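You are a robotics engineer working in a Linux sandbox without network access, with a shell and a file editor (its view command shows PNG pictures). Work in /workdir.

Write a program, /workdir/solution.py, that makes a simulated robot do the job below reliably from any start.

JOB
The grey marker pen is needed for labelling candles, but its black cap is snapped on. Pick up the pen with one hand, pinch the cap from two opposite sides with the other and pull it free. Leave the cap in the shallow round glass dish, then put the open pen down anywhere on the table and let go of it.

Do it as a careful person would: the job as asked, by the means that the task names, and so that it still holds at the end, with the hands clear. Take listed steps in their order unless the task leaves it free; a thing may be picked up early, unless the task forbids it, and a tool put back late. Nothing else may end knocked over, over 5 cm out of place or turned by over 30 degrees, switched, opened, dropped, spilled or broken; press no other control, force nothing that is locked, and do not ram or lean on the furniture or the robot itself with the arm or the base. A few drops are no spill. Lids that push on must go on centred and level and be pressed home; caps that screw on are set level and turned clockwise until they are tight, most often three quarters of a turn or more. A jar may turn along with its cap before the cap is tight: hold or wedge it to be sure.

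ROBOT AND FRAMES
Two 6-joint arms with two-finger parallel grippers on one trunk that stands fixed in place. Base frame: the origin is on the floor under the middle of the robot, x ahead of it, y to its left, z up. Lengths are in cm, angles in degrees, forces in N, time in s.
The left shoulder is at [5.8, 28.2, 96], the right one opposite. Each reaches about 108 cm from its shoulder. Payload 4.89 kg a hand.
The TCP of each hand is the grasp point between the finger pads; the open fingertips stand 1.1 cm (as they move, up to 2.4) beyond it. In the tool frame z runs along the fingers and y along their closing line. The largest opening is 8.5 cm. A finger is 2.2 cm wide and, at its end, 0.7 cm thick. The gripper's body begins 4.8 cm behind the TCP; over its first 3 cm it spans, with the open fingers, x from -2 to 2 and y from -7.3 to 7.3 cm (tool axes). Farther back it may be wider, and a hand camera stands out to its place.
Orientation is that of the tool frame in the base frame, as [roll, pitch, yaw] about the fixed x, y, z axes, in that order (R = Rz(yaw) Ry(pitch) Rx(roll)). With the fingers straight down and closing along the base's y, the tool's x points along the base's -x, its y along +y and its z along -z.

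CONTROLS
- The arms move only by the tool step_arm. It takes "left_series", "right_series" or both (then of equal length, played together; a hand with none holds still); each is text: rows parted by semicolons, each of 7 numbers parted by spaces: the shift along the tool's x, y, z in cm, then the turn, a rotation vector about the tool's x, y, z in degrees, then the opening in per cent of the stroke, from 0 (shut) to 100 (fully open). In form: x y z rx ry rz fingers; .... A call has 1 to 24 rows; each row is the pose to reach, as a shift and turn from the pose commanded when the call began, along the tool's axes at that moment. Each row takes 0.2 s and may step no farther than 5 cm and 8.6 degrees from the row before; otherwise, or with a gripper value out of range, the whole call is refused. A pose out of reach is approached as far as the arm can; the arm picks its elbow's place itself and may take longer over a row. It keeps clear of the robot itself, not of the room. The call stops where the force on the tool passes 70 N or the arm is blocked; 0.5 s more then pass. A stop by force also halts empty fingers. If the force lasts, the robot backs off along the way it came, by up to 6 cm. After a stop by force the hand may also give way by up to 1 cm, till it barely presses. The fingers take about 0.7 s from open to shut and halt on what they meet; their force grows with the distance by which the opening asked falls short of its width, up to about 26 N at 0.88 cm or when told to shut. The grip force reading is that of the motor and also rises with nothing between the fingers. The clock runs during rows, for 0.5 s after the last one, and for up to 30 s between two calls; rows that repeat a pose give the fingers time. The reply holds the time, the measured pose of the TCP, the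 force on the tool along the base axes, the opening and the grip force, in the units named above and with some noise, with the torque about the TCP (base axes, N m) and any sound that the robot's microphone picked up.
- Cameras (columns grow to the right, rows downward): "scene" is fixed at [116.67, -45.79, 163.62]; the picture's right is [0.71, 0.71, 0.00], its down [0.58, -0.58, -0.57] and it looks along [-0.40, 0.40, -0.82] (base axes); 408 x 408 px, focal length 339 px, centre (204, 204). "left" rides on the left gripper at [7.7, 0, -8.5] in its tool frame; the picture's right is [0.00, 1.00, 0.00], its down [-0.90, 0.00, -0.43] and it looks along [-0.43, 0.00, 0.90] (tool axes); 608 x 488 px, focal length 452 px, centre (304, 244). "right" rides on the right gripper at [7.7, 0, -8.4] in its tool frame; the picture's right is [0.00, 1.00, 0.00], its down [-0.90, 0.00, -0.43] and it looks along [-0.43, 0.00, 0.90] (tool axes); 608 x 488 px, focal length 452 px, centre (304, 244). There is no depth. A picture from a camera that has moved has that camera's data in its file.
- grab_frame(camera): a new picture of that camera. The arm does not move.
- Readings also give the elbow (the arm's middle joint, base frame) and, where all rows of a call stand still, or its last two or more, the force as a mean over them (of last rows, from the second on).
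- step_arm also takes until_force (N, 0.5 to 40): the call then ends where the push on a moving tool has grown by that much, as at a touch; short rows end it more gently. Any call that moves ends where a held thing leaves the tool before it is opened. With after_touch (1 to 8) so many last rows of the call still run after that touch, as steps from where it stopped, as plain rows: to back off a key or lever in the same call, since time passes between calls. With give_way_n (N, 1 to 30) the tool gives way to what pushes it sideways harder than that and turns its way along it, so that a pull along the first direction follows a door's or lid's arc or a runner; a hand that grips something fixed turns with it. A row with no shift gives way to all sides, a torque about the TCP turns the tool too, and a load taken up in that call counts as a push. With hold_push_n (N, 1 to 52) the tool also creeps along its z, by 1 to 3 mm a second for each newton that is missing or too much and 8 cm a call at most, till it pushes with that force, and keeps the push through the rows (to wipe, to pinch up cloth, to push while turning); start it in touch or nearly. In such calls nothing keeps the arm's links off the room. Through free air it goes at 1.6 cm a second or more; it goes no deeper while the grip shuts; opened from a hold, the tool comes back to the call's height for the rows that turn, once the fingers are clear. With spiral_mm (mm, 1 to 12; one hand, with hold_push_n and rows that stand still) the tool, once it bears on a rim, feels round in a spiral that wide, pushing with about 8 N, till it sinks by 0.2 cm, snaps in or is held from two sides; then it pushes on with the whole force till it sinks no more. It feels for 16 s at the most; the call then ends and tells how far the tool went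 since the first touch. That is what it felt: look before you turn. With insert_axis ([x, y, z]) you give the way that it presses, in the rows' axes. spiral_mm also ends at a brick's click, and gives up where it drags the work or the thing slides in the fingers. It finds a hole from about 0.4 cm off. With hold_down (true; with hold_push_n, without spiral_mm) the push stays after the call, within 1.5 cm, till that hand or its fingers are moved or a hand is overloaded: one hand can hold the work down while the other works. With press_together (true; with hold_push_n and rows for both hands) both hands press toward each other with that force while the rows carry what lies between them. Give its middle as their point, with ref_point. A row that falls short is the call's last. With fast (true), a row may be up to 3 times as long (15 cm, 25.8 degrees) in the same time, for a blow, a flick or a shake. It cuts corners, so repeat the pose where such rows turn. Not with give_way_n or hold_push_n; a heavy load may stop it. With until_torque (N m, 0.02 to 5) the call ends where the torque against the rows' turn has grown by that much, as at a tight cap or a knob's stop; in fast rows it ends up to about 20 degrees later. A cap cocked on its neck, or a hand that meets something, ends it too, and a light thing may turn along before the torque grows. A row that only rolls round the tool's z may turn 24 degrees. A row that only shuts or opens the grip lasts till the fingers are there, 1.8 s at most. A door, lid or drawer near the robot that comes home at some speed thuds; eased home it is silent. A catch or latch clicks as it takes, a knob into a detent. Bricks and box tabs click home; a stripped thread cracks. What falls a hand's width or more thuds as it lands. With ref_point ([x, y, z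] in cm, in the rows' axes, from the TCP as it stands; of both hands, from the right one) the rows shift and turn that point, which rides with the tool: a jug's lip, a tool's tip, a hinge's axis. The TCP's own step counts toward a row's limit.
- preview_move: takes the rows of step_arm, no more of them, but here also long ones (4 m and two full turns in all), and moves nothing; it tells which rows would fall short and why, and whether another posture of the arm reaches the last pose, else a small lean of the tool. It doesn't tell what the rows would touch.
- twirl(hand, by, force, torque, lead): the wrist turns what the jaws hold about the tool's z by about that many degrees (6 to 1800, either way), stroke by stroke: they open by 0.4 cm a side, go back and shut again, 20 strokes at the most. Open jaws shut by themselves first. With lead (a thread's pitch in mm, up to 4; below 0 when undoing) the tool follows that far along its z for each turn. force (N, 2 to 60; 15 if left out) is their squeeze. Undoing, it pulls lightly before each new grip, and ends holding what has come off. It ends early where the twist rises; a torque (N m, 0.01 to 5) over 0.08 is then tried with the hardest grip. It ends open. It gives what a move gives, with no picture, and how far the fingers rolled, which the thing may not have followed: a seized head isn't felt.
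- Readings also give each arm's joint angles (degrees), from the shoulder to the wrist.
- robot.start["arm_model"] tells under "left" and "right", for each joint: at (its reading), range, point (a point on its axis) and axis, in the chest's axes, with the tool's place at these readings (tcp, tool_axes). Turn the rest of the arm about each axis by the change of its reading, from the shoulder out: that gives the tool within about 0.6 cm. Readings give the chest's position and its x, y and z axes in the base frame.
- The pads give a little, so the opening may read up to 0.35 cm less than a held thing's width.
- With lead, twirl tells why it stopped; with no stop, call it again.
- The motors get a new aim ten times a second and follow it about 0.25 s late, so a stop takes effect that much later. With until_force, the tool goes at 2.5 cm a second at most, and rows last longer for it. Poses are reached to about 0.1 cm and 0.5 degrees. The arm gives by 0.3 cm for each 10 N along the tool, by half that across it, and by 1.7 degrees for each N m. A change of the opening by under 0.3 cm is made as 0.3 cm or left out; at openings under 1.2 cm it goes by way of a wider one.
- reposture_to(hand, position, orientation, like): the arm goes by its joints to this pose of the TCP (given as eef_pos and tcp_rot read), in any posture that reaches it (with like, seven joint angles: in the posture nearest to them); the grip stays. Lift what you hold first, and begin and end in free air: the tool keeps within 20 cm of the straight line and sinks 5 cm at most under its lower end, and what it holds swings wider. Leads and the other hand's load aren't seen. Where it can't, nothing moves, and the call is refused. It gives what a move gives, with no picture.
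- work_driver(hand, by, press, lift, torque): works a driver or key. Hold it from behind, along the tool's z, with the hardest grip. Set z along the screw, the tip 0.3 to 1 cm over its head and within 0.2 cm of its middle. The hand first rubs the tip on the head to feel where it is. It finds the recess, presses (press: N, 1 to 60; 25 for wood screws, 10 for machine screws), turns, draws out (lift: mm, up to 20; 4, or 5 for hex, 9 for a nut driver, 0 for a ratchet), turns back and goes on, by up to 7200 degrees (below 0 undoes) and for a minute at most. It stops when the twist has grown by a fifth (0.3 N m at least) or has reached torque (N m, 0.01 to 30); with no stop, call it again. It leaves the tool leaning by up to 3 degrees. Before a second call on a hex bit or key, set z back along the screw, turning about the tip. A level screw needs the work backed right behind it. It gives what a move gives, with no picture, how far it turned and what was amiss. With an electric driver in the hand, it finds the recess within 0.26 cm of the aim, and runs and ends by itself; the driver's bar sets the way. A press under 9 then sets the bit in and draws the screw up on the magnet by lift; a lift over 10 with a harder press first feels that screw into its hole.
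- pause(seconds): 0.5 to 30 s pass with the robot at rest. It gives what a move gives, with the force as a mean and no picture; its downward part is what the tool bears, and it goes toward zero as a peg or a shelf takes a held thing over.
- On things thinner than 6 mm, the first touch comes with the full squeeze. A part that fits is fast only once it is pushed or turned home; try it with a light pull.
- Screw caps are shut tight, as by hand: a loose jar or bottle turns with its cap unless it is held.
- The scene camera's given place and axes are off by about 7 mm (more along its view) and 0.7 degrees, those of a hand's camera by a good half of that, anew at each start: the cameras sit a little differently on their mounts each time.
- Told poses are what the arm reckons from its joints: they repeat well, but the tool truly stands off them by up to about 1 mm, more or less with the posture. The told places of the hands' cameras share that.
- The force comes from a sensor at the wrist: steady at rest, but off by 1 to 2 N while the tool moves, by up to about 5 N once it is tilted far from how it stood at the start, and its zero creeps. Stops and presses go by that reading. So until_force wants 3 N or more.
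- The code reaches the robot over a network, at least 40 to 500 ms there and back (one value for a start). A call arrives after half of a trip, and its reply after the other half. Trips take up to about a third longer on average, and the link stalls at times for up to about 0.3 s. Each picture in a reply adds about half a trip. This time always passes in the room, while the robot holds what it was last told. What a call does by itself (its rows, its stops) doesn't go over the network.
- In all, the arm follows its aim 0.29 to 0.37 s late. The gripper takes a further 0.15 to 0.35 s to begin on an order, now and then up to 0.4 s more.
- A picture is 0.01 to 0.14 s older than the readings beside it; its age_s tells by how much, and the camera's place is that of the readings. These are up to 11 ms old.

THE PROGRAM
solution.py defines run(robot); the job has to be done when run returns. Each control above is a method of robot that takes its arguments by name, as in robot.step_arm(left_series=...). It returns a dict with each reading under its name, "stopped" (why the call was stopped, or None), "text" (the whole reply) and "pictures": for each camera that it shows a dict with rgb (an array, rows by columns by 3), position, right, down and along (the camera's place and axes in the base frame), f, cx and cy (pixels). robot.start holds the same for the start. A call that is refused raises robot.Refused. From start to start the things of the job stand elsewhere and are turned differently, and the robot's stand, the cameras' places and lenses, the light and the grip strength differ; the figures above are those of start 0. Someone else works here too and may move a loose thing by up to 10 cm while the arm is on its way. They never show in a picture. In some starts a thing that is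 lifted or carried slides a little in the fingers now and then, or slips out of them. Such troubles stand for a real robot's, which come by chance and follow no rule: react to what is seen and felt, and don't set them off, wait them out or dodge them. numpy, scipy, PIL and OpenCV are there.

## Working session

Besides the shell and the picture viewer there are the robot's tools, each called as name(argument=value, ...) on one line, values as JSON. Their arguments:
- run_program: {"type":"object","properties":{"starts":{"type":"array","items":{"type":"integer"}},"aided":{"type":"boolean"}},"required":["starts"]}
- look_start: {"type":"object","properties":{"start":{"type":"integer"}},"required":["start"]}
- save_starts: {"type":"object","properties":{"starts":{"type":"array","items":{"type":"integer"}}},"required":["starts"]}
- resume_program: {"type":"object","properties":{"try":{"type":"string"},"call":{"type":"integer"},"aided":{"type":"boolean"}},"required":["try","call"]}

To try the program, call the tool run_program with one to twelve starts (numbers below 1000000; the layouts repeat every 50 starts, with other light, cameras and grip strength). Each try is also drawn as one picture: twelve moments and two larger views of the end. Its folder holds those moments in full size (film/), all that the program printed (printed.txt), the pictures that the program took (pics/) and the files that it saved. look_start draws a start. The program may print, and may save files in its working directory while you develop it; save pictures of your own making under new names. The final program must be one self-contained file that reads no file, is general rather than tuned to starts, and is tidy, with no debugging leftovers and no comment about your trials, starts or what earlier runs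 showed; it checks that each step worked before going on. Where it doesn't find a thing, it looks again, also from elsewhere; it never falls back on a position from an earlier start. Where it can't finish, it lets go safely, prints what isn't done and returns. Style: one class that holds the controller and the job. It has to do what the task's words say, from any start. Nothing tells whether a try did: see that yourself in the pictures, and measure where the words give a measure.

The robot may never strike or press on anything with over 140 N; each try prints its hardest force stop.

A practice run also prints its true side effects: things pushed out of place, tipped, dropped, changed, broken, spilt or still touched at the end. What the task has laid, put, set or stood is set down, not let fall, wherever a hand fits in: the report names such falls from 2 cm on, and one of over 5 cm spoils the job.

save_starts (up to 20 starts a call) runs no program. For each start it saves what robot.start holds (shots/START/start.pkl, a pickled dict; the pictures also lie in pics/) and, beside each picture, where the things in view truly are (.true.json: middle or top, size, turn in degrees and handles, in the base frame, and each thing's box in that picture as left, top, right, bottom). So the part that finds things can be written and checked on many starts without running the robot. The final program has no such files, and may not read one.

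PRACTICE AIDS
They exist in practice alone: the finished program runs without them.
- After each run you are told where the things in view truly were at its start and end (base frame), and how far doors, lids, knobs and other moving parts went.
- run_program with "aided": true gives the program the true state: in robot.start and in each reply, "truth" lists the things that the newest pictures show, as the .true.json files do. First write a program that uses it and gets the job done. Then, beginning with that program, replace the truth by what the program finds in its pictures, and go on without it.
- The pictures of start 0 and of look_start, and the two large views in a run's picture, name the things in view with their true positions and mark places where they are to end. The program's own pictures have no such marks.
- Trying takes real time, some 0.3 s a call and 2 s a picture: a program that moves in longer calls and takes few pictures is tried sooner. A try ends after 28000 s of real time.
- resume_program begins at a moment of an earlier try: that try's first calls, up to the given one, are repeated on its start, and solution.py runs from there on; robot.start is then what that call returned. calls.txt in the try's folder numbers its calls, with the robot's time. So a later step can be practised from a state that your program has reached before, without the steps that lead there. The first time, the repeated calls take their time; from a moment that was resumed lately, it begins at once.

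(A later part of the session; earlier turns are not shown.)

```bash
cd /workdir; cat dev/p2.py
```

```text
# ---------------------------------------------------------------------------------------------
# Pictures

def make_view(hand, picture, mount, shapes):
    """A picture with its camera's pose; its mask leaves out what the given balls hide."""
    rgb = np.asarray(picture["rgb"], np.uint8)
    axes = Rotation.from_matrix(np.column_stack([picture["right"], picture["down"], picture["along"]]))
    view = SimpleNamespace(hand=hand, told=(np.array(picture["position"]), axes.as_matrix()), f=picture["f"],
                           centre=np.array([picture["cx"], picture["cy"]]) - 0.5,
                           grey=cv2.cvtColor(rgb, cv2.COLOR_RGB2GRAY), mask=np.ones(rgb.shape[:2], np.uint8))
    remount(view, mount)
    for centres, radii, _ in shapes:
        depths = (centres - view.at) @ view.axes[:, 2]
        for pixel, radius, depth in zip(project(view, centres), radii, depths):
            if depth > radius + 2:
                cv2.circle(view.mask, tuple(int(p) for p in pixel), int(view.f * (radius + 0.15) / depth), 0, -1)
    log = np.log(cv2.GaussianBlur(rgb.astype(np.float32), (0, 0), 0.7) + 20)
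    view.light = log.mean(-1)
    view.level = np.percentile(view.light[::4, ::4], 75)
    view.tint = cv2.convertScaleAbs(2.5 * log - 2 * view.light[..., None], alpha=60)
    blue = log[..., 2] - (log[..., 0] + log[..., 1]) / 2
    view.blue = np.uint8(100 * np.clip((blue - np.median(blue[view.light >= view.level]) - 0.1) / 0.15, 0, 1))
    return view


def remount(view, mount):
    """Correct the told pose of the camera by the shift and turn of its mount."""
    at, axes = view.told
    view.at = at + axes @ mount[:3]
    view.axes = axes @ Rotation.from_rotvec(mount[3:], degrees=True).as_matrix()


def project(view, points):
    local = (points - view.at) @ view.axes
    return local[..., :2] / np.maximum(local[..., 2:], 1e-3) * view.f + view.centre


def rays(view, pixels):
    flat = (pixels - view.centre) / view.f
    return np.concatenate([flat, np.ones_like(flat[..., :1])], -1) @ view.axes.T


def at_height(view, pixels, z):
    ray = rays(view, pixels)
    return view.at + ray * ((z - view.at[2]) / np.minimum(ray[..., 2], -1e-3))[..., None]


def plane_to_picture(view, z):
    lens = np.array([[view.f, 0, view.centre[0]], [0, view.f, view.centre[1]], [0, 0, 1]])
    return lens @ view.axes.T @ np.array([[1, 0, -view.at[0]], [0, 1, -view.at[1]], [0, 0, z - view.at[2]]])


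def warp(image, homography, shape):
    return cv2.warpPerspective(image, homography, shape[::-1], flags=cv2.INTER_LINEAR | cv2.WARP_INVERSE_MAP)


def from_above(view, image, cells, z):
    """The image as it falls on a level lattice of cells at height z."""
    (x, y), step = cells[0, 0], cells[1, 0, 0] - cells[0, 0, 0]
    return warp(image, plane_to_picture(view, z) @ [[0, step, x], [step, 0, y], [0, 0, 1]], cells.shape[:2])


def sample(image, pixels):
    """The image's values at any array of pixel places; zero outside it."""
    flat = pixels.reshape(-1, 2).astype(np.float32)
    table = np.pad(flat, ((0, -len(flat) % 1024), (0, 0))).reshape(-1, 1024, 2)
    values = cv2.remap(image, table, None, cv2.INTER_LINEAR).reshape((-1,) + image.shape[2:])
    return values[:len(flat)].reshape(pixels.shape[:-1] + image.shape[2:])


def gradient(image):
    return np.stack([cv2.Sobel(image, cv2.CV_32F, 1, 0), cv2.Sobel(image, cv2.CV_32F, 0, 1)], -1) / 8


def showing(views, point, count):
    """Some of the views that show the point: near ones, from directions as different as may be."""
    def worth(view):
        sight = unit(point - view.at)
        return min((length(sight - unit(point - other.at)) for other in chosen), default=1) / length(point - view.at)

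    views, chosen = [view for view in views if sample(view.mask, project(view, point))], []
    for _ in range(min(count, len(views))):
        chosen.append(max(views, key=worth))
    return chosen


def mount_shift(views, turn):
    """The camera's shift on its mount, from where the edges of the open fingers show."""
    edges = np.median([gradient(np.log(view.grey + np.float32(12))) for view in views], 0).astype(np.float32)
    camera = SimpleNamespace(told=(CAMERA_AT, CAMERA_AXES), f=views[0].f, centre=views[0].centre)
    remount(camera, np.r_[0, 0, 0, turn])
    outline = np.array([[(-1.1, 4.26, 0.4), (-1.1, 4.26, -1.6), (0, -1, 0)],
                        [(0.5, 4.26, 1.1), (-0.5, 4.26, 1.1), (0, -1, 0)],
                        [(0.93, 4.35, 0.93), (0.93, 4.9, 0.93), (1, 0, 1)]])
    first, last, outward = np.concatenate([outline, outline * [1, -1, 1]]).transpose(1, 0, 2)
    points = np.linspace(first, last, 12, axis=1)
    normal = unit(project(camera, last) - project(camera, first))[:, ::-1] * [1, -1]
    normal *= np.sign(dot(normal, project(camera, first + 0.1 * outward) - project(camera, first)))[:, None]
    shift = np.zeros(3)
    for reach, step, blur in ((1.2, 0.08, 2.5), (0.12, 0.015, 1.0)):
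        trials = shift + lattice([-reach] * 3, [reach + step / 2] * 3, step).reshape(-1, 3)
        pixels = project(camera, points - (trials @ CAMERA_AXES.T)[:, None, None])
        rise = dot(sample(cv2.GaussianBlur(edges, (0, 0), blur), pixels), normal[:, None])
        shift = trials[np.sqrt(np.maximum(rise, 0)).mean((1, 2)).argmax()]
    return shift


def calibrate(views):
    """How both cameras sit on their mounts: turns from matched features, shifts from the fingers."""
    def miss(one, two, first, second):
        baseline, ray = two.at - one.at, rays(two, second)
        plane, other_plane = np.cross(baseline, rays(one, first)), np.cross(baseline, ray)
        scale = np.hypot(length(plane @ two.axes[:, :2]), length(other_plane @ one.axes[:, :2]))
        return dot(plane, ray) * one.f / scale

    def misses(turns):
        mounts["left"][3:], mounts["right"][3:] = turns[:3], turns[3:]
        for view in views:
            remount(view, mounts[view.hand])
        return np.concatenate([miss(*pair) for pair in pairs] + [turns])

    sift, features, pairs = cv2.SIFT_create(900, contrastThreshold=0.02), [], []
    for view in views:
        spots, looks = sift.detectAndCompute(view.grey, view.mask)
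        if len(spots) >= 8:
            features.append((view, np.array([spot.pt for spot in spots]) - 0.25, looks))
    for (one, spots, looks), (two, other_spots, other_looks) in itertools.combinations(features, 2):
        if 4 < length(one.at - two.at) < 40:
            nearest = cv2.BFMatcher().knnMatch(looks, other_looks, 2)
            matches = [a for a, b in nearest if a.distance < 0.7 * b.distance]
            first, second = spots[[m.queryIdx for m in matches]], other_spots[[m.trainIdx for m in matches]]
            near = np.abs(miss(one, two, first, second)) < 15
            if near.sum() >= 8:
                pairs.append((one, two, first[near], second[near]))
    mounts, turns = {hand: np.zeros(6) for hand in OTHER}, np.zeros(6)
    for scale in (1.5, 0.5, 0.4):
        for hand, mount in mounts.items():
            mount[:3] = mount_shift([view for view in views if view.hand == hand], mount[3:])
        turns = least_squares(misses, turns, loss="cauchy", f_scale=scale, max_nfev=12).x
        misses(turns)
    return mounts


def edge_points(view, views, scale=0.67, window=(7, 7)):
    """Where the view's edges lie in the room, by sweeping a level plane through its neighbours."""
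    def texture(of):
        grey = cv2.GaussianBlur(of.grey.astype(np.float32), (0, 0), 0.6)
        grey = np.log(cv2.resize(grey, None, fx=scale, fy=scale, interpolation=cv2.INTER_AREA) + 25)
        mask = cv2.resize(of.mask, grey.shape[::-1], interpolation=cv2.INTER_NEAREST)
        detail = grey - cv2.GaussianBlur(grey, (0, 0), 2.5)
        return grey, mask, mask * detail / np.sqrt(cv2.blur(detail ** 2, window) + 0.008 ** 2)

    grey, mask, own = texture(view)
    strength = length(gradient(grey))
    edge = (strength > np.maximum(0.016, 0.7 * cv2.dilate(strength, None))) & (cv2.erode(mask, np.ones((9, 9))) > 0)
    index = np.flatnonzero(edge)
    pixels = (np.argwhere(edge)[:, ::-1] + 0.5) / scale - 0.5
    neighbours = sorted(views, key=lambda other: length(other.at - view.at))[1:5]
    shrink = np.array([[scale, 0, scale / 2 - 0.5], [0, scale, scale / 2 - 0.5], [0, 0, 1]])
    heights = view.at[2] - 1 / np.linspace(1 / (view.at[2] - 40), 1 / max(view.at[2] - 106, 16), 90)
    match = np.empty((len(heights), len(neighbours), len(index)), np.float32)
    for n, other in enumerate(neighbours):
        pattern = texture(other)[2]
        for k, z in enumerate(heights):
            link = shrink @ plane_to_picture(other, z) @ np.linalg.inv(shrink @ plane_to_picture(view, z))
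            seen = warp(pattern, link, own.shape)
            power = cv2.blur(seen * seen, window).ravel()[index] + 0.1
            match[k, n] = cv2.blur(seen * own, window).ravel()[index] / np.sqrt(power)
    match = np.sort(match, 1)[:, -2:].mean(1) / np.sqrt(cv2.blur(own * own, window).ravel()[index] + 0.1)
    levels, level = np.arange(len(heights)), match[1:-1].argmax(0) + 1
    below, best, above = (match[level + k, np.arange(len(index))] for k in (-1, 0, 1))
    rival = np.where(np.abs(levels[:, None] - level) > 4, match, 0).max(0)
    sure = (best > 0.65) & (best > rival + 0.08) & (best > np.maximum(below, above))
    level = level + 0.5 * (below - above) / np.minimum(below - 2 * best + above, -1e-6)
    return at_height(view, pixels[sure], np.interp(level[sure], levels, heights))


def point_cloud(views):
    """The edge points on which at least three views agree."""
    clouds = [edge_points(view, views) for view in views]
    points = np.concatenate(clouds)
    votes = sum(cKDTree(cloud).query(points, distance_upper_bound=0.45)[0] < 1 for cloud in clouds)
    return points[(votes >= 3) & (points > MAP_LOW).all(1) & (points < MAP_HIGH).all(1)]


def without_strays(points, table):
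    """The points less those that stand nearly alone; over a tall thing these may be a wick or a stem, and stay."""
    dense = cKDTree(points).query(points, [15], distance_upper_bound=2.5)[0][:, 0] < 2.5
    tall = cKDTree(points[dense & (points[:, 2] > table + 6), :2])
    return np.r_[points[dense], points[~dense][tall.query(points[~dense, :2])[0] < 4]]


def peaks(scores, apart, count):
    """The indices of the highest scores that lie some cells apart."""
    tops = np.argwhere((scores == ndimage.maximum_filter(scores, 2 * apart + 1)) & (scores > 0))
    return sorted(map(tuple, tops), key=lambda index: -scores[index])[:count]


def table_height(points):
    """The lowest height at which many of the points lie; the feet of things show a little above it."""
    counts, heights = np.histogram(points[:, 2], np.arange(MAP_LOW[2], MAP_HIGH[2], 0.2))
    counts = ndimage.gaussian_filter1d(counts, 1.5)
    return heights[min(index for index, in peaks(counts - counts.max() / 2, 2, 9))] - 0.25


def rim_scores(views, centres):
    """How clearly the views show the dish's rim, a thin dark ring, around each of these centres."""
    spokes, found, seen = heading(np.arange(0, 360, 6), 0), 0, 25
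    for view in views:
        rings = [project(view, centres[:, None] + spokes * (DISH_RADII[1] + d)) for d in (-0.3, 0, 0.3)]
        inner, middle, outer = (sample(view.light, ring) for ring in rings)
        clear = sample(view.mask, rings[0]) * sample(view.mask, rings[2])
        found += (np.tanh(np.maximum(np.minimum(inner, outer) - middle, 0) / 0.07) * clear).sum(1)
        seen += clear.sum(1)
    return found / seen


def find_rim(views, low, high, z, doubt):
    """The centre of the dish's rim, within a rectangle and at height z give or take `doubt`, and its score."""
    step = 0.15
    cells = lattice(low, high, step)

    def moved(image, offset):
        return cv2.warpAffine(image, np.c_[np.eye(2), offset[1::-1] / step], image.shape[::-1])

    maps = [(from_above(view, view.light, cells, z),
             from_above(view, cv2.erode(view.mask, np.ones((9, 9)), borderValue=0), cells, z)) for view in views]
    maps = [(light, mask) for light, mask in maps if mask.any()]
    votes = np.zeros(cells.shape[:2], np.float32)
    for spoke in heading(np.arange(0, 180, 9), 0):
        line, seen = np.zeros_like(votes), 0.5
        for light, mask in maps:
            dip = np.minimum(moved(light, 0.3 * spoke), moved(light, -0.3 * spoke)) - light
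            line += np.tanh(np.maximum(dip, 0) / 0.07) * mask
            seen += mask
        line = np.minimum(cv2.dilate(line / seen, np.ones((2, 2))), 0.55)
        votes += moved(line, DISH_RADII[1] * spoke) + moved(line, -DISH_RADII[1] * spoke)
    fits = [(None, 0.0)]
    for index in peaks(votes, 12, 4):
        near = showing(views, np.r_[cells[index], z], 8) or views[:8]
        fits.append(climb(lambda c: rim_scores(near, c), np.r_[cells[index], z], (0.15, 0.15, doubt), 6, 150))
    return max(fits, key=lambda fit: fit[1])


def pen_scores(views, middles, axes, span, blur, sharp=False):
    """How well the views show this part of the pen at each place of the cap's middle and each axis.

    The cap and the nib are dark; the barrel is light, has an outline and bears blue letters.
    With `sharp`, the soft border of a shadow does not count as an outline.
    """
    middles, axes = middles[:, None], axes[:, None]

    def along(first, last, count):
        return middles + axes * np.linspace(first, last, count)[:, None]

    found, seen = 0, 1.0
    for view in views:
        def read(image, points):
            pixels = project(view, points)
            return np.float32(sample(image, pixels)), sample(view.mask, pixels)

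        def rise(image, points, offset):
            (outer, outer_clear), (inner, inner_clear) = read(image, points + offset), read(image, points - offset)
            return outer - inner, outer_clear * inner_clear

        def dark_border(points, offset):
            step, clear = rise(view.light, points, offset)
            return np.tanh(step / 0.6), clear

        def outline(points, offset):
            step, clear = rise(view.tint, points, offset)
            if sharp:
                step = 1.5 * step - 0.5 * rise(view.tint, points, 3 * offset)[0]
            runs = step.reshape(len(step), -1, 3, 3).mean(2)
            return np.repeat(np.tanh(length(runs) / 9), 3, 1), clear

        def end(t, outward, radius, bend):
            """Three points on the curved line where a part ends."""
            bulge = bend * radius * np.abs(slant) * lengthen * np.array([[0.87], [1], [0.87]])
            return along(t, t, 1) + side * radius * np.array([[-0.5], [0], [0.5]]) + axes * bulge, \
                outward * axes * gap * lengthen

        sight = unit(along(np.mean(span), 0, 1) - view.at)
        side, slant = unit(np.cross(axes, sight)), dot(axes, sight)[..., None]
        gap = np.maximum(blur, 1.3 * length(along(np.mean(span), 0, 1) - view.at)[..., None] / view.f)
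        lengthen = 1 / np.sqrt(1.01 - slant ** 2)
        cues = []
        if span == BARREL:
            cues += [dark_border(along(-0.1, 0.7, 3) + s * side * 0.15, s * side * (gap + 0.1)) for s in (1, -1)]
            neck = along(NECK, NECK, 1) + axes * slant * lengthen * np.where(slant > 0, 0.17, 0.42)
            cues.append(dark_border(neck, axes * gap * lengthen))
        else:
            tip, mouth = span[0], span[0] + CAP[1] - CAP[0]
            cues += [dark_border(along(tip + 0.65, mouth - 0.15, 6) + s * side * PEN_RADIUS, s * side * gap)
                     for s in (1, -1)]
            cues.append(dark_border(*end(tip, -1, 0.42, -1)))
            cues.append(dark_border(*end(mouth, 1, PEN_RADIUS, 1 if span == CAP else np.sign(slant))))
            tone, clear = read(view.light, along(tip + 0.65, mouth - 0.35, 6))
            cues.append((np.clip((view.level - 0.6 - tone) / 0.4, -1, 1), clear))
        if span != CAP:
            for first, last in ((2.2, 6.6), (7.0, 11.2)):
                cues += [outline(along(first, last, 9) + s * side * 0.52, s * side * gap * 0.8) for s in (1, -1)]
            cues.append(outline(*end(BARREL[1], 1, 0.38, 1)))
            tone, clear = read(view.light, along(2.2, 11.2, 12))
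            cues.append((np.clip((tone - view.level + 0.9) / 0.4, -1, 1), clear))
            letters = along(3.1, 6.1, 8)
            blue = np.array([read(view.blue, letters + side * d)[0] for d in (-0.35, 0, 0.35, -0.65 - gap, 0.65 + gap)])
            cues.append((0.015 * (blue[:3].max(0) - blue[3:].max(0)), read(view.light, letters)[1]))
        found += sum((value * clear).mean(1) for value, clear in cues)
        seen += sum(0.7 * clear.mean(1) + 0.3 for _, clear in cues)
    return found / seen


def fit_pen(views, pen, span, spread, normal=UP, table=0.0):
    """The pose near this one that fits the views best, and its score.

    It leans to an axis that is square to `normal`, and to lying on the table if it is near that.
    """
    def score(ends):
        middles, axes = ends[:, :3], unit(ends[:, 3:] - ends[:, :3])
        height = (middles + np.mean(span) * axes)[:, 2] - table - PEN_RADIUS
        aloft = np.abs(height) + np.ptp(span) * np.abs(axes[:, 2])
        doubt = 0.08 * np.tanh(np.abs(axes @ normal) / 0.15) + 0.25 * np.tanh(aloft / 0.5)
        return pen_scores(views, middles, axes, span, blur, sharp=blur < 0.2) - doubt

    ends = np.r_[pen[:3], pen[:3] + span[1] * heading(*pen[3:])]
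    for blur, share in ((0.35, 1.0), (0.17, 0.45), (0.09, 0.2)):
        ends, _ = climb(score, ends, np.full(6, share * spread), 8)
    axis = unit(ends[3:] - ends[:3])
    return np.r_[ends[:3], yaw_dip(axis)], pen_scores(views, ends[None, :3], axis[None], span, 0.17)[0]


def best_shift(view, pen, span, across, reach, step, doubt=0.0):
    """The shift of a part, within reach along its axis and across it, that one view shows best, and its score.

    Each cm of a shift counts against it by `doubt`.
    """
    axis = heading(*pen[3:])
    shifts = lattice(np.negative(reach), reach, step).reshape(-1, 2) @ [axis, across]
    scores = sum(pen_scores([view], pen[:3] + shifts, axis + 0 * shifts, span, blur * step) for blur in (2, 5)) / 2
    best = (scores - doubt * length(shifts)).argmax()
    return shifts[best], scores[best]


def best_swing(views, pen, span, pivot, normal):
    """The pose that the views show best of a part that may have slid, and swung about a pivot."""
    turn, along, across = (lattice((-25, -8, -2), (26, 9, 3), 1).reshape(-1, 3) * (4, 0.35, 0.3)).T[..., None]
    axis = heading(*pen[3:])
    axes = Rotation.from_rotvec(turn * normal, degrees=True).apply(axis)
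    middles = pivot + axes * (along + dot(pen[:3] - pivot, axis)) + across * np.cross(normal, axes)
    best = pen_scores(views, middles, axes, span, 0.35).argmax()
    return np.r_[middles[best], yaw_dip(axes[best])]


def toward_mouth(views, cap):
    """The same pose of the cap with its axis toward the mouth; the closed end is a little narrower."""
    axis, radii, widening = heading(*cap[3:]), np.arange(0.2, 0.8, 0.04), 0
    for view, end, flank in itertools.product(views, (1, -1), (1, -1)):
        side = flank * unit(np.cross(axis, cap[:3] - view.at))
        points = cap[:3] + end * np.linspace(1.6, 1.8, 5)[:, None, None] * axis + radii[:, None] * side
        rises = np.diff(sample(view.light, project(view, points)).mean(0))
        widening += end * np.average(radii[1:], weights=np.maximum(rises, 1e-4) ** 2)
    return cap if widening > 0 else np.r_[cap[:3], yaw_dip(-axis)]


def dark_bars(views, cells, heights, size):
    """For each height and each cell, how much a dark bar of this size stands out there at its best yaw."""
    patch, kernels = lattice((-3, -3), (3.1, 3.1), 0.25), []
    for yaw in range(0, 180, 15):
        beyond = np.abs(patch @ heading([yaw, yaw + 90], 0)[:, :2].T) - np.divide(size, 2)
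        inside, around = (beyond < 0).all(-1), (beyond < (1.3, 1)).all(-1) & (beyond > (0.6, 0.45)).any(-1)
        kernels.append(inside / inside.sum() - around / around.sum())
    darks = [np.clip((view.level - 0.45 - view.light) / 0.5, 0, 1).astype(np.float32) * view.mask for view in views]
    scores = []
    for z in heights:
        count = np.sum([from_above(view, view.mask, cells, z) for view in views], 0)
        dark = sum(from_above(view, dark, cells, z) for view, dark in zip(views, darks)) / np.maximum(count, 2)
        scores.append(np.max([cv2.filter2D(dark.astype(np.float32), -1, kernel) for kernel in kernels], 0))
    return np.array(scores)


def find_part(views, low, high, table, span, bonus):
    """The pose and score of a part of the pen that lies within a rectangle, on the table or on a thing.

    Dark bars the size of the cap, or of the nib, tell where to try; `bonus` favours likely places.
    """
    size, middle, least = ((1.1, 0.3), 0.35, 0.08) if span == BARREL else ((3.2, 0.8), 0, 0.3)
    cells, heights, yaws, guesses = lattice(low, high, 0.25), table + HEIGHTS, np.arange(0, 360, 3), []
    bars = dark_bars(views, cells, heights, size)
    for index in peaks(bars.max(0) - least, 4, 100):
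        spot = np.r_[cells[index], heights[bars[(..., *index)].argmax()]]
        near, pens = showing(views, spot, 8), np.c_[spot - middle * heading(yaws, 0), yaws, 0 * yaws]
        if len(near) >= 2:
            scores = pen_scores(near, pens[:, :3], heading(yaws, 0), span, 0.3) + bonus(pens, span)
            guesses.append((scores.max(), near, pens[scores.argmax()]))
    guesses.sort(key=lambda guess: -guess[0])
    fits = [fit_pen(near, pen, span, 0.4, UP, table) for _, near, pen in guesses[:5]]
    fits = [(pen, score + bonus(pen[None], span)[0]) for pen, score in fits]
    return max(fits, key=lambda fit: fit[1], default=(None, 0.0))
```

```bash
cd /workdir; sed -n 1,480p dev/p3.py
```

```text
# ---------------------------------------------------------------------------------------------
# The controller and the job

class Uncapper:
    """Does the job with two arms. An action that fails raises RuntimeError, which says what is amiss.

    The bringer is the hand that takes the cap to the dish: in its fingers if the dish is near enough,
    else hanging on the tip of the pen. The other hand is the helper.
    """

    def __init__(self, robot):
        self.robot, self.reading = robot, robot.start
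        chest, models = np.array(robot.start["chest position"]), robot.start["arm_model"]
        self.arms = {hand: SimpleNamespace(side=side, base=chest + models[hand]["point"][0],
                                           limits=np.array(models[hand]["range"])[JOINTS])
                     for hand, side in (("left", -1), ("right", 1))}
        self.opening = dict.fromkeys(OTHER, STROKE)
        self.load = dict.fromkeys(OTHER)
        self.mounts = {hand: np.zeros(6) for hand in OTHER}
        self.table = self.dish = self.points = self.distances = self.bare = self.inland = None
        self.lying, self.misses, self.setbacks = {}, Counter(), []
        self.surveys, self.first_views, self.untouched = 0, [], True
        self.bringer, self.helper, self.near = "right", "left", True
        self.steps = [("the cap is not pulled off", self.uncap), ("the cap is not in the dish", self.deliver_cap),
                      ("the open pen is not put down", self.put_pen_down)]

    # Readings ----------------------------------------------------------------------------------

    def pose(self, hand):
        axes = Rotation.from_euler("xyz", self.reading[hand + "_tcp_rot"], degrees=True).as_matrix()
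        return np.array(self.reading[hand + "_eef_pos"]), axes

    def joints(self, hand):
        return np.array(self.reading[hand + "_joint angles"])[JOINTS]

    def width(self, hand):
        return float(np.clip(self.reading[hand + "_gripper_width"], 0, STROKE))

    def shape(self, hand, load=None):
        return robot_shape(self.arms[hand], self.joints(hand), self.width(hand), load)

    def resting(self, hand):
        return robot_shape(self.arms[hand], REST, STROKE, None)

    def held_pose(self, hand):
        """The pose of the part in this hand: the cap's middle, yaw and dip."""
        (tcp, axes), load = self.pose(hand), self.load[hand]
        return np.r_[tcp + axes @ load.at, yaw_dip(axes @ load.axis)]

    def pads(self, hand):
        """The point at which this hand's pads pinch."""
        tcp, axes = self.pose(hand)
        return tcp + axes[:, 2] * (fingertip(2 * PEN_RADIUS) - 0.8)

    def between_pads(self, hand, pen):
        """Whether the part in this hand could have this pose and still be held."""
        return length(stretch(pen, self.load[hand].span) - self.pads(hand)).min() < 2

    def hold(self, hand, pen, span, grip):
        """Note that this hand holds that part of the pen, which has the given pose."""
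        self.load[hand] = as_load(pen, span, grip, *self.pose(hand))

    def note_lying(self, hand, *spans):
        """Note that these parts of the hand's load now lie under where it was held."""
        x, y, _, yaw, _ = self.held_pose(hand)
        for span in spans:
            self.lying[span] = np.r_[x, y, self.table + PEN_RADIUS, yaw, 0]

    def note_parting(self):
        """Note that the pen, held by both hands, has come apart."""
        if all(load and load.span == PEN for load in self.load.values()):
            for load in self.load.values():
                load.span = CAP if load.grip.spot < CAP[1] else BARREL

    def holder(self, *spans):
        return next((hand for hand, load in self.load.items() if load and load.span in spans), None)

    def holds(self, hand, grip):
        """Whether the hand holds its load with about this grip."""
        now = self.load[hand] and self.load[hand].grip
        return bool(now) and abs(now.spot - grip.spot) < 1.5 and abs(now.lean - grip.lean) < 45

    def look(self, hand, load=None):
        """A view from this hand, in which the arms, and the load if it is given, are masked."""
        picture = self.robot.grab_frame(camera=hand)["pictures"][hand]
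        return make_view(hand, picture, self.mounts[hand], [self.shape(hand, load), self.shape(OTHER[hand])])

    # The room ----------------------------------------------------------------------------------

    def draw_map(self, pen):
        """Turn the edge points, less the dish and the pen, into three maps of distances.

        They tell how far the clutter is, how far the bare table goes on, and how far its edge is.
        """
        halo = np.where(self.points[:, 2] > pen[2] - 0.3, 3.0, 1.7)
        points = without_strays(self.points[cKDTree(stretch(pen, PEN)).query(self.points)[0] > halo], self.table)
        in_dish = (length(points[:, :2] - self.dish[:2]) < DISH_RADII[1] + 0.8) & (points[:, 2] < self.table + 3)
        points[in_dish, 2] = self.table
        cells = ((points - MAP_LOW) / CELL).astype(int)
        size = ((MAP_HIGH - MAP_LOW) / CELL).astype(int)
        tops = np.zeros(size[:2])
        np.maximum.at(tops, tuple(cells[:, :2].T), points[:, 2])
        patches = ndimage.label(ndimage.binary_dilation(tops > 0), np.ones((3, 3)))[0]
        tops[np.bincount(patches.ravel())[patches] < 40] = 0
        vessels = ndimage.binary_fill_holes(ndimage.binary_closing(tops > self.table + 6, np.ones((5, 5))))
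        wicks = ndimage.distance_transform_edt(vessels, sampling=CELL) > 4.1
        wicks &= length(lattice(MAP_LOW[:2], MAP_HIGH[:2], CELL) - stretch(pen, PEN).mean(0)[:2]) > 5
        tops = np.maximum(tops, wicks * (self.table + WICK))
        solid = np.where(tops > self.table + 1, tops, 0)[..., None] > MAP_LOW[2] + CELL * (np.arange(size[2]) + 0.25)
        self.distances = ndimage.distance_transform_edt(~solid, sampling=CELL)
        top = cv2.fillConvexPoly(np.zeros(size[:2], np.uint8), cv2.convexHull(cv2.findNonZero(np.uint8(tops > 0))), 1)
        self.bare = ndimage.distance_transform_edt((top > 0) & (tops == 0), sampling=CELL)
        self.inland = ndimage.distance_transform_edt(top, sampling=CELL)

    @staticmethod
    def read_map(grid, points):
        cells = (points[..., :grid.ndim] - MAP_LOW[:grid.ndim]) / CELL - 0.5
        return ndimage.map_coordinates(grid, np.moveaxis(cells, -1, 0), order=1, mode="nearest")

    def floor(self, points):
        """The height of the table, or of the dish, under these points."""
        radius = length(points[..., :2] - self.dish[:2])
        return self.table + np.interp(radius, [*DISH_RADII, 4.8, 5.2], [*DISH_HEIGHTS, DISH_HEIGHTS[1], 0])

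    def novelty(self, pens, span):
        """A bonus for the match of a part: for lying where the table was bare, and not where a look-alike was."""
        if self.untouched:
            return np.zeros(len(pens))
        points = stretch(pens, span)
        bonus = 0.15 * ((self.read_map(self.bare, points) > 0.5) & (points[..., 2] < self.table + 1.4)).mean(-1)
        if span != PEN:
            views = showing(self.first_views, points.mean((0, 1)), 8)
            bonus -= np.maximum(pen_scores(views, pens[:, :3], heading(*pens[:, 3:].T), span, 0.25) - 0.3, 0)
        return bonus

    def room(self, points):
        """How far the table is bare around these points; a lying part of the pen bounds that too."""
        parts = [stretch(pen, span)[::7, :2] for span, pen in self.lying.items()]
        gaps = [np.maximum(length(points[..., None, :2] - part).min(-1) - 3, 0) for part in parts]
        return np.min([self.read_map(self.bare, points)] + gaps, 0)

    def hazard(self, points):
        """The cost of holding a part at these points: high up, over clutter or near the edge it is easily lost."""
        inland = self.read_map(self.inland, points)
        return 0.15 * (points[..., 2] - self.table) + 4 * np.exp(-self.room(points) / 3) + 14 * np.exp(-inland / 4)

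    def bare_spot(self):
        """A roomy spot of the table, not far from the robot's middle."""
        cells = lattice(MAP_LOW[:2], MAP_HIGH[:2], CELL)
        worth = np.minimum(self.room(cells), 8) - 0.08 * cells[..., 0] - 0.08 * np.abs(cells[..., 1])
        return cells[np.unravel_index(worth.argmax(), worth.shape)]

    # Planning ----------------------------------------------------------------------------------

    def crowding(self, hand, q, width, load, rival=None, landing=False, moving=False, brush=0.0):
        """The cost of postures: it grows as the arm nears the room, the other arm or its limits.

        On landing, the fingertips and the load may come down on the table or the dish. On the move, the
        postures form paths: what may lie between two of them counts too, and a wide berth is wished.
        The fingertips may `brush` that far into the mapped clutter, whose feet the map draws too wide.
        """
        arm = self.arms[hand]
        centres, radii, wishes = robot_shape(arm, q, width, load)
        unseen = (length(np.gradient(centres, axis=-3)) / 2) ** 2 if moving else 0
        gaps = clearance(centres, unseen, rival or self.shape(OTHER[hand], self.load[OTHER[hand]])) - radii - 0.6
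        if self.distances is not None:
            clutter = np.sqrt(np.maximum(self.read_map(self.distances, centres) ** 2 - unseen, 0)) - radii
            heights = centres[..., 2] - self.floor(centres) - radii + 2 * landing * (radii < 1)
            gaps = np.min([gaps, clutter + brush * (radii < 0.5), 1.5 * heights], 0)
        play = np.minimum(q - arm.limits[:, 0], arm.limits[:, 1] - q).min(-1)
        play = np.minimum(play, 55 - np.abs(q[..., 4] - 90))
        room = np.concatenate([gaps / wishes, (play[..., None] - 1)], -1)
        unease = np.exp(-np.maximum(room, 0))
        costs = (unease + 4 * unease ** 5).sum(-1) + 10 * moving * np.exp(-np.maximum(gaps.min(-1), 0) / 2.5)
        return costs + BLOCKED * ((room < 0).any(-1) + np.maximum(-room, 0).sum(-1))

    def pose_cost(self, hand, tcps, axes, width, load, **options):
        """The cost of going to some poses, which lie along the last but one axis of `tcps`."""
        q, slack = inverse(self.arms[hand], tcps, axes)
        costs = self.crowding(hand, q, width, load, **options) + np.exp(-np.maximum(slack, 0))
        costs += BLOCKED * (slack < 0.25) * (1.25 - slack) + BLOCKED * (np.abs(q[..., 5] - q[..., :1, 5]) > 150)
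        return costs.max(-1) + 0.3 * costs.mean(-1) + length(q[..., 0, :] - self.joints(hand)) / 200

    def approach_cost(self, hand, tcp, axes, width, rival, brush=0.0):
        """The cost of closing in on a grip."""
        tcps = tcp[:, None] - axes[:, None, :, 2] * np.array([[0], [2], [STANDOFF]])
        return self.pose_cost(hand, tcps, axes[:, None], width, None, rival=rival, landing=True, brush=brush)

    def settle(self, tcp, axes, width, load):
        """The place straight below or above at which the fingertips or the load touch down."""
        balls = tool_shape(width, load)
        balls = balls[balls[:, 3] < 1]
        centres = tcp[..., None, :] + balls[:, :3] @ np.swapaxes(axes, -1, -2)
        return tcp - UP * (centres[..., 2] - self.floor(centres) - balls[:, 3]).min(-1)[..., None]

    def landing(self, hand, load, pen, roll):
        """The pose that sets the load down from this pose, and the cost of that."""
        tcp, axes = carry_pose(load, pen, roll)
        low = self.settle(tcp, axes, girth(load.grip) + 0.9, load)
        tcps = low[:, None] + UP * np.array([[0], [2], [STANDOFF]])
        middle = low + axes @ (load.at + np.mean(load.span) * load.axis)
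        fall = middle[:, 2] - self.floor(middle) - PEN_RADIUS
        cost = self.pose_cost(hand, tcps, axes[:, None], girth(load.grip) + PLAY, load, landing=True)
        return low, axes, cost + 2 * fall + 25 * np.maximum(fall - 1.4, 0)

    @staticmethod
    def cheapest(cost, starts, spread, what, rounds=22, count=240):
        """The cheapest choice found from these starts, as arrays of one value each."""
        plans = [climb(lambda trials: -cost(*trials.T), start, spread, rounds, count) for start in starts]
        choice, score = max(plans, key=lambda plan: plan[1])
        if -score >= BLOCKED:
            raise RuntimeError("there is no room or reach to " + what)
        return choice[:, None]

    def spilling(self, hand, axes):
        """The cost of pointing the pen down so steeply that a loose cap might slide off."""
        if self.holder(HUNG) != hand:
            return np.zeros(axes.shape[:-2])
        return BLOCKED * np.maximum(-yaw_dip(axes @ self.load[hand].axis)[1] - SAFE_SLOPE, 0)

    def plan_look(self, hand, pen, span, inward, distance):
        """Two poses from which the hand's camera has a free view of a stretch, one from either side."""
        others, radii, _ = self.shape(OTHER[hand])
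        points, sides = stretch(pen, span)[::2], np.array([1, -1])
        offsets = others - points[:, None]
        aim = span[inward < 0] + inward * min(distance / 3, (span[1] - span[0]) / 2)

        def poses(tilt, fan, lean, back, yaw):
            turn = np.stack([0 * yaw] * 3 + [yaw, 0 * yaw], -1)
            grip = Grip(aim, inward, lean[:, None], -back[:, None])
            return grip_pose((pen + turn)[:, None], grip, tilt[:, None] - fan[:, None] * sides)

        def cost(tilt, fan, lean, back, yaw):
            tcps, axes = poses(tilt, fan, lean, back, yaw)
            sights = (tcps + axes @ CAMERA_AT)[:, :, None] - points
            ahead = np.einsum("nvpk,pbk->nvpb", unit(sights), offsets)
            hidden = (dot(offsets, offsets) - ahead ** 2 < (radii + 0.8) ** 2).any(-1)
            lines = points[:, None] + sights[..., None, :] * np.linspace(0.15, 0.7, 8)[:, None]
            hidden |= self.read_map(self.distances, lines).min(-1) < 0.3
            awkward = (tilt / 40) ** 2 + ((fan - 30 + distance / 3) / 7) ** 2 + (yaw / 12) ** 2
            awkward += np.hypot(1, (lean - 35) / 8) + np.hypot(1, (back - distance) / 2)
            total = self.pose_cost(hand, tcps, axes, OPEN, self.load[hand]) + self.spilling(hand, axes).max(-1)
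            return total + 18 * hidden.mean((1, 2)) + awkward

        starts = [(-35, 25, 35, distance, 0), (35, 25, 35, distance, 0), (0, 20, 75, 25, 0)]
        tcps, axes = poses(*self.cheapest(cost, starts, (30, 5, 12, 4, 8), "look closely"))
        return zip(tcps[0], axes[0])

    def plan_grip(self, hand, pen, wish, rival, lying):
        """A grip on a lying or a held part, its pose and its cost. Only the former may differ from the wish."""
        width, freedom = (girth(wish) + PLAY, 1.0) if lying else (OPEN, 0.1)
        brush = 0.9 * (wish in CAP_SHIFTS)
        neighbours = [stretch(other, span) for span, other in self.lying.items() if other is not pen]

        def choice(tilt, spot, lean, depth):
            grip = wish._replace(spot=wish.spot + spot, lean=wish.lean + lean, depth=wish.depth + depth)
            tcp, axes = grip_pose(pen, grip, tilt)
            lowest = np.maximum(self.settle(tcp, axes, girth(wish), None), self.settle(tcp, axes, width, None))
            upward = -grip_pose(pen, grip._replace(lean=0), tilt)[1][..., 2]
            lift = np.maximum(lowest[..., 2] - tcp[..., 2], 0) / np.maximum(upward[..., 2], 0.3)
            return grip, tcp + (lift - np.minimum(lift, 0.35))[..., None] * upward, axes, lift

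        def cost(tilt, spot, lean, depth):
            grip, tcp, axes, lift = choice(tilt, spot, lean, depth)
            overlap = grip.depth * np.cos(np.radians(grip.lean)) + np.abs(np.sin(np.radians(grip.lean))) - lift
            change = (spot / 0.35) ** 2 + (lean / 15) ** 2 + (depth / 0.25) ** 2
            total = self.approach_cost(hand, tcp, axes, width, rival, brush) + (tilt / 40) ** 2 + change / freedom ** 2
            total += sum(25 * np.exp(-np.maximum(length(tcp[:, None] - part).min(-1) - 3, 0)) for part in neighbours)
            return total + 10 * np.exp(-np.maximum(overlap, 0) / 0.2) + BLOCKED * (overlap < 0) * (1 - overlap)

        spread = (25, freedom / 3, 15 * freedom, freedom / 4)
        best = self.cheapest(cost, [(0, 0, 0, 0)], spread, "take hold")
        return *choice(*best[:, 0])[:3], cost(*best)[0]

    def plan_handover(self, giver, grip):
        """The pose in which one hand holds the pen for the other's grip, with room to pull the cap.

        It is low over bare table: there the dark cap shows well, and it cannot fall far.
        """
        taker, load = OTHER[giver], self.load[giver]

        def cost(x, y, z, yaw, dip, roll, tilt):
            pen = np.stack([x, y, z, yaw, dip], -1)
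            (tcp, axes), (other_tcp, other_axes) = carry_pose(load, pen, roll), grip_pose(pen, grip, tilt)
            q = inverse(self.arms[giver], tcp, axes)[0][:, None]
            other_q = inverse(self.arms[taker], other_tcp, other_axes)[0][:, None]
            pull = PULL * heading(yaw, dip)
            tcps = tcp[:, None] - np.stack([0 * pull, STANDOFF * axes[..., 2], pull * (grip.inward < 0)], 1)
            total = self.pose_cost(giver, tcps, axes[:, None], OPEN, load,
                                   rival=robot_shape(self.arms[taker], other_q, OPEN, None))
            tcps = other_tcp[:, None] - np.stack([0 * pull, STANDOFF * other_axes[..., 2], pull * (grip.inward > 0)], 1)
            total += self.pose_cost(taker, tcps, other_axes[:, None], OPEN, None,
                                    rival=robot_shape(self.arms[giver], q, 1.0, None))
            total += self.hazard(stretch(pen, (PEN[0] - PULL, PEN[1]))).mean(-1)
            total += 8 * np.exp(-self.room(stretch(pen, (-PULL, 3))) / 1.5).mean(-1)
            total += 0.25 * (z - self.table - 4 * np.sin(np.radians(dip)))
            return total + (tilt / 20) ** 2 + (dip / 16) ** 2 + BLOCKED * (np.abs(dip) > SAFE_SLOPE - 4)

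        starts = [(*self.bare_spot(), self.table + 12, yaw, 0, 0, 0) for yaw in (-135, -45, 45, 135)]
        choice = self.cheapest(cost, starts, (6, 8, 6, 30, 5, 30, 15), "pass the pen")[:, 0]
        return carry_pose(load, choice[:5], choice[5])

    def plan_laying(self, hand):
        """The pose that lays the hand's load on bare table, as flat as may be and handy for picking it up again."""
        load, now = self.load[hand], self.held_pose(hand)
        picker, grip = next(iter(self.grips(load.span)))

        def pen(x, y, yaw, dip):
            return np.stack([x, y, self.table + PEN_RADIUS + 0 * x, yaw, dip], -1)

        def cost(x, y, yaw, dip, roll):
            flat = pen(x, y, yaw, 0 * dip)
            room = self.room(stretch(flat, load.span)).min(-1)
            again = self.approach_cost(picker, *grip_pose(flat, grip, 0), OPEN, self.resting(OTHER[picker]))
            total = self.landing(hand, load, pen(x, y, yaw, dip), roll)[2] + 0.2 * np.abs(dip) + 4 * np.log1p(again)
            return total + 10 * np.exp(-room / 3) + BLOCKED * (room < 1) + 10 * np.tanh(roll / 30) ** 2

        starts = [(*self.bare_spot(), now[3] + turn, 0, 0) for turn in (-60, 60, 180)]
        x, y, yaw, dip, roll = self.cheapest(cost, starts, (6, 8, 40, 10, 20), "lay " + NAMES[load.span] + " down")
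        tcp, axes, _ = self.landing(hand, load, pen(x, y, yaw, dip), roll)
        return tcp[0], axes[0]

    def plan_placing(self, hand, load):
        """The poses above the dish and in it with which the held cap is set down, and their cost."""
        def cap(x, y, yaw, dip):
            return np.stack([x, y, self.table + 0 * x, yaw, dip], -1)

        def cost(x, y, yaw, dip, roll):
            toppling = heading(yaw, 0) * (CAP[1] * np.sign(dip) * (np.cos(np.radians(dip)) - 1))[:, None]
            out = length((stretch(cap(x, y, yaw, 0 * dip), CAP) + toppling[:, None] - self.dish)[..., :2]).max(-1)
            return self.landing(hand, load, cap(x, y, yaw, dip), roll)[2] + (out - CAP[1]) ** 2 + BLOCKED * (out > 3.4)

        bearing = yaw_dip(self.dish - self.arms[hand].base)[0]
        starts = [(*self.dish[:2], bearing + turn, 15, -0.7 * turn) for turn in (-40, -15, 15, 40)]
        best = self.cheapest(cost, starts, (0.7, 0.7, 12, 12, 15), "set the cap in the dish")
        tcp, axes, _ = self.landing(hand, load, cap(*best[:4]), best[4])
        return [(tcp[0] + STANDOFF * UP, axes[0]), (tcp[0], axes[0])], cost(*best)[0]

    def plan_tipping(self, hand, load):
        """Poses that bring the loose cap low over the dish and tip the pen till it slides off, and their cost.

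        Once the cap's end is on the glass, the nib swings aside: that lays the cap across the dish, off its rim.
        """
        def poses(x, y, yaw, roll, low, slope, steep, back, swing):
            def column(*values):
                return np.stack(np.broadcast_arrays(*values), -1)

            heights = column(low + 5, low, 1.5, 2.5, 1.1, 1.2)
            slopes = column(SAFE_SLOPE - 2, SAFE_SLOPE + 3, slope, slope, (slope + steep) / 2, steep)
            backs, sides = column(0, 0, 0, 1.6, 0.4 * back, back), column(swing, swing, swing, -1.4 * swing, 0, 0)
            tips = column(x[:, None], y[:, None], self.table + 0.4 + heights)
            tips += apply(turned("Z", yaw)[:, None], column(-backs, sides, 0))
            yaws = yaw[:, None] + 3.5 * sides
            pens = np.concatenate([tips + heading(yaws, slopes) * load.span[0], column(yaws + 180, -slopes)], -1)
            return carry_pose(load, pens, roll[:, None])

        def cost(x, y, yaw, roll, low, slope, steep, back, swing):
            out = length(np.stack([x, y], -1) - 1.2 * heading(yaw, 0)[:, :2] - self.dish[:2])
            tcps, axes = poses(x, y, yaw, roll, low, slope, steep, back, swing)
            total = self.pose_cost(hand, tcps, axes, 1.0, load, landing=True)
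            total += 2 * out ** 2 + back ** 2 + (roll / 15) ** 2 + low / 2 + ((np.abs(swing) - 1.5) / 0.5) ** 2
            total += ((slope - 32) / 2) ** 2 + ((steep - 44) / 3) ** 2
            return total + BLOCKED * ((out > 3.6) | (slope < SAFE_SLOPE + 4) | (steep < 35) | (low < 1.2))

        bearing = yaw_dip(self.dish - self.arms[hand].base)[0]
        starts = [(*self.dish[:2], bearing + turn, 0, 4, 29, 42, 0, swing) for turn in (-12, 12) for swing in (-1.5, 1.5)]
        best = self.cheapest(cost, starts, (1, 1, 10, 10, 2, 3, 3, 0.7, 0.3), "tip the cap into the dish")
        tcps, axes = poses(*best)
        return list(zip(tcps[0], axes[0])), cost(*best)[0]

    @staticmethod
    def dish_cost(plan, hand, load):
        try:
            return plan(hand, load)[1]
        except RuntimeError:
            return BLOCKED

    def plan_path(self, hand, goal):
        """Joint angles along a curve to the goal that keeps clear of everything."""
        start, load = self.joints(hand), self.load[hand]
        width = max(self.width(hand), self.opening[hand])

        def curve(bends, count):
            t = (1 - np.cos(np.linspace(0, np.pi, count)))[:, None] / 2
            bends = bends[..., None, :]
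            return start + t * (goal - start) + 3 * t * (1 - t) * ((1 - t) * bends[..., :6] + t * bends[..., 6:])

        def cost(*bends):
            q = curve(np.stack(bends, -1), 26)
            tcps, axes, _ = forward(self.arms[hand], q)
            costs = self.crowding(hand, q, width, load, moving=True) + self.spilling(hand, axes)
            strides = length(np.gradient(tcps, axis=1)) + 0.1 * length(np.gradient(q, axis=1))
            covered = np.cumsum(strides, 1)
            blocked = ((costs >= BLOCKED) & (covered > 1.5) & (covered < covered[:, -1:] - 1.5)).any(1)
            if load:
                costs += 0.4 * self.hazard(tcps + axes @ load.at)
            return dot(costs + 0.5, strides) / 30 + BLOCKED * blocked

        bends = np.zeros(12)
        if load or self.crowding(hand, curve(bends, 26), width, load, moving=True).max() > 2.5:
            bends = self.cheapest(cost, [bends], [8, 12, 12, 12, 10, 10] * 2, "move the %s arm" % hand)[:, 0]
        return curve(bends, 400)

    # Moving ------------------------------------------------------------------------------------

    def send(self, hand, tcps, axes, **options):
        """One call of step_arm through these poses."""
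        tcp, frame = self.pose(hand)
        turns = Rotation.from_matrix(frame.T @ axes).as_rotvec(degrees=True)
        rows = np.c_[(tcps - tcp) @ frame, turns, np.full(len(tcps), 100 * self.opening[hand] / STROKE)]
        series = "; ".join(" ".join("%.3f" % value for value in row) for row in rows)
        self.reading = self.robot.step_arm(**{hand + "_series": series}, **options)
        self.check_loads()

    def check_loads(self):
        """Follow what becomes of the loads: the cap pops off, fingers shut on nothing, a loose cap lands."""
        if "pop" in self.reading["text"]:
            self.note_parting()
        for hand, load in self.load.items():
            if load and self.width(hand) < 0.45:
                self.note_lying(hand, *((CAP, BARREL) if load.span == HUNG else (load.span,)))
                self.load[hand] = None
                raise RuntimeError("%s has slipped from the %s hand" % (NAMES[load.span], hand))
            if load and load.span == HUNG and "thud" in self.reading["text"]:
                self.lose_hung_cap(hand)

    def lose_hung_cap(self, hand):
        self.note_lying(hand, CAP)
        self.load[hand].span = BARREL
        raise RuntimeError("the cap has fallen off the nib")

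    def follow(self, hand, tcps, axes, step, **options):
        """Play a finely sampled path, easing in and out; gives whether an awaited touch ended it."""
        turns = np.degrees(Rotation.from_matrix(axes[1:] @ np.swapaxes(axes[:-1], 1, 2)).magnitude())
        effort = np.r_[0, np.cumsum(np.maximum(length(np.diff(tcps, axis=0)) / step, turns / 6.5) + 1e-9)]
        calls = int(effort[-1] / 19) + 1
        share = effort[-1] / calls
        paces = np.r_[0.4, np.ones(int(share)), 0.45, 0.15]
        for call in range(calls):
            rows = np.searchsorted(effort, share * (call + np.cumsum(paces) / paces.sum()) - 1e-6)
            self.send(hand, tcps[rows], axes[rows], **options)
            stopped, leant = self.reading["stopped"], "leant on" in self.reading["text"]
            if stopped and options and not leant:
                return True
            misses = length(tcps - self.pose(hand)[0])
            if stopped or leant or misses[rows[-1]] > 1.5:
                rows = np.searchsorted(effort, effort[misses.argmin()] - np.arange(0.5, 3, 0.5))
                self.send(hand, tcps[rows], axes[rows])
                raise RuntimeError("the %s arm was held up" % hand)
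        return False

    def straight(self, hand, tcp, axes=None, step=2.0, **options):
        start, frame = self.pose(hand)
        turn = np.zeros(3) if axes is None else Rotation.from_matrix(frame.T @ axes).as_rotvec()
        t = np.linspace(0, 1, 200)[:, None]
        frames = frame @ Rotation.from_rotvec(t * turn).as_matrix()
        return self.follow(hand, start + t * (tcp - start), frames, step, **options)

    def shift(self, hand, offset, step=2.0):
        self.straight(hand, self.pose(hand)[0] + offset, None, step)

    def swing(self, hand, q):
        """Move through free air to these joint angles."""
        if length(q - self.joints(hand)) > 1:
            tcps, axes, _ = forward(self.arms[hand], self.plan_path(hand, q))
            self.follow(hand, tcps, axes, 1.6 if self.holder(HUNG) == hand else 3.5)

    def travel(self, hand, tcp, axes):
        self.swing(hand, inverse(self.arms[hand], tcp, axes)[0])

    def make_way(self, hand, goal=None):
        """An empty hand goes to rest; a loaded one waits low over the table, well clear of the other's goal."""
        def cost(*q):
            q = np.stack(q, -1)
            tcp, axes, _ = forward(self.arms[hand], q)
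            total = self.crowding(hand, q, OPEN, load) + self.spilling(hand, axes) + self.hazard(tcp + axes @ load.at)
            if goal:
                centres, radii, _ = robot_shape(other, inverse(other, *goal)[0], STROKE, self.load[OTHER[hand]])
```

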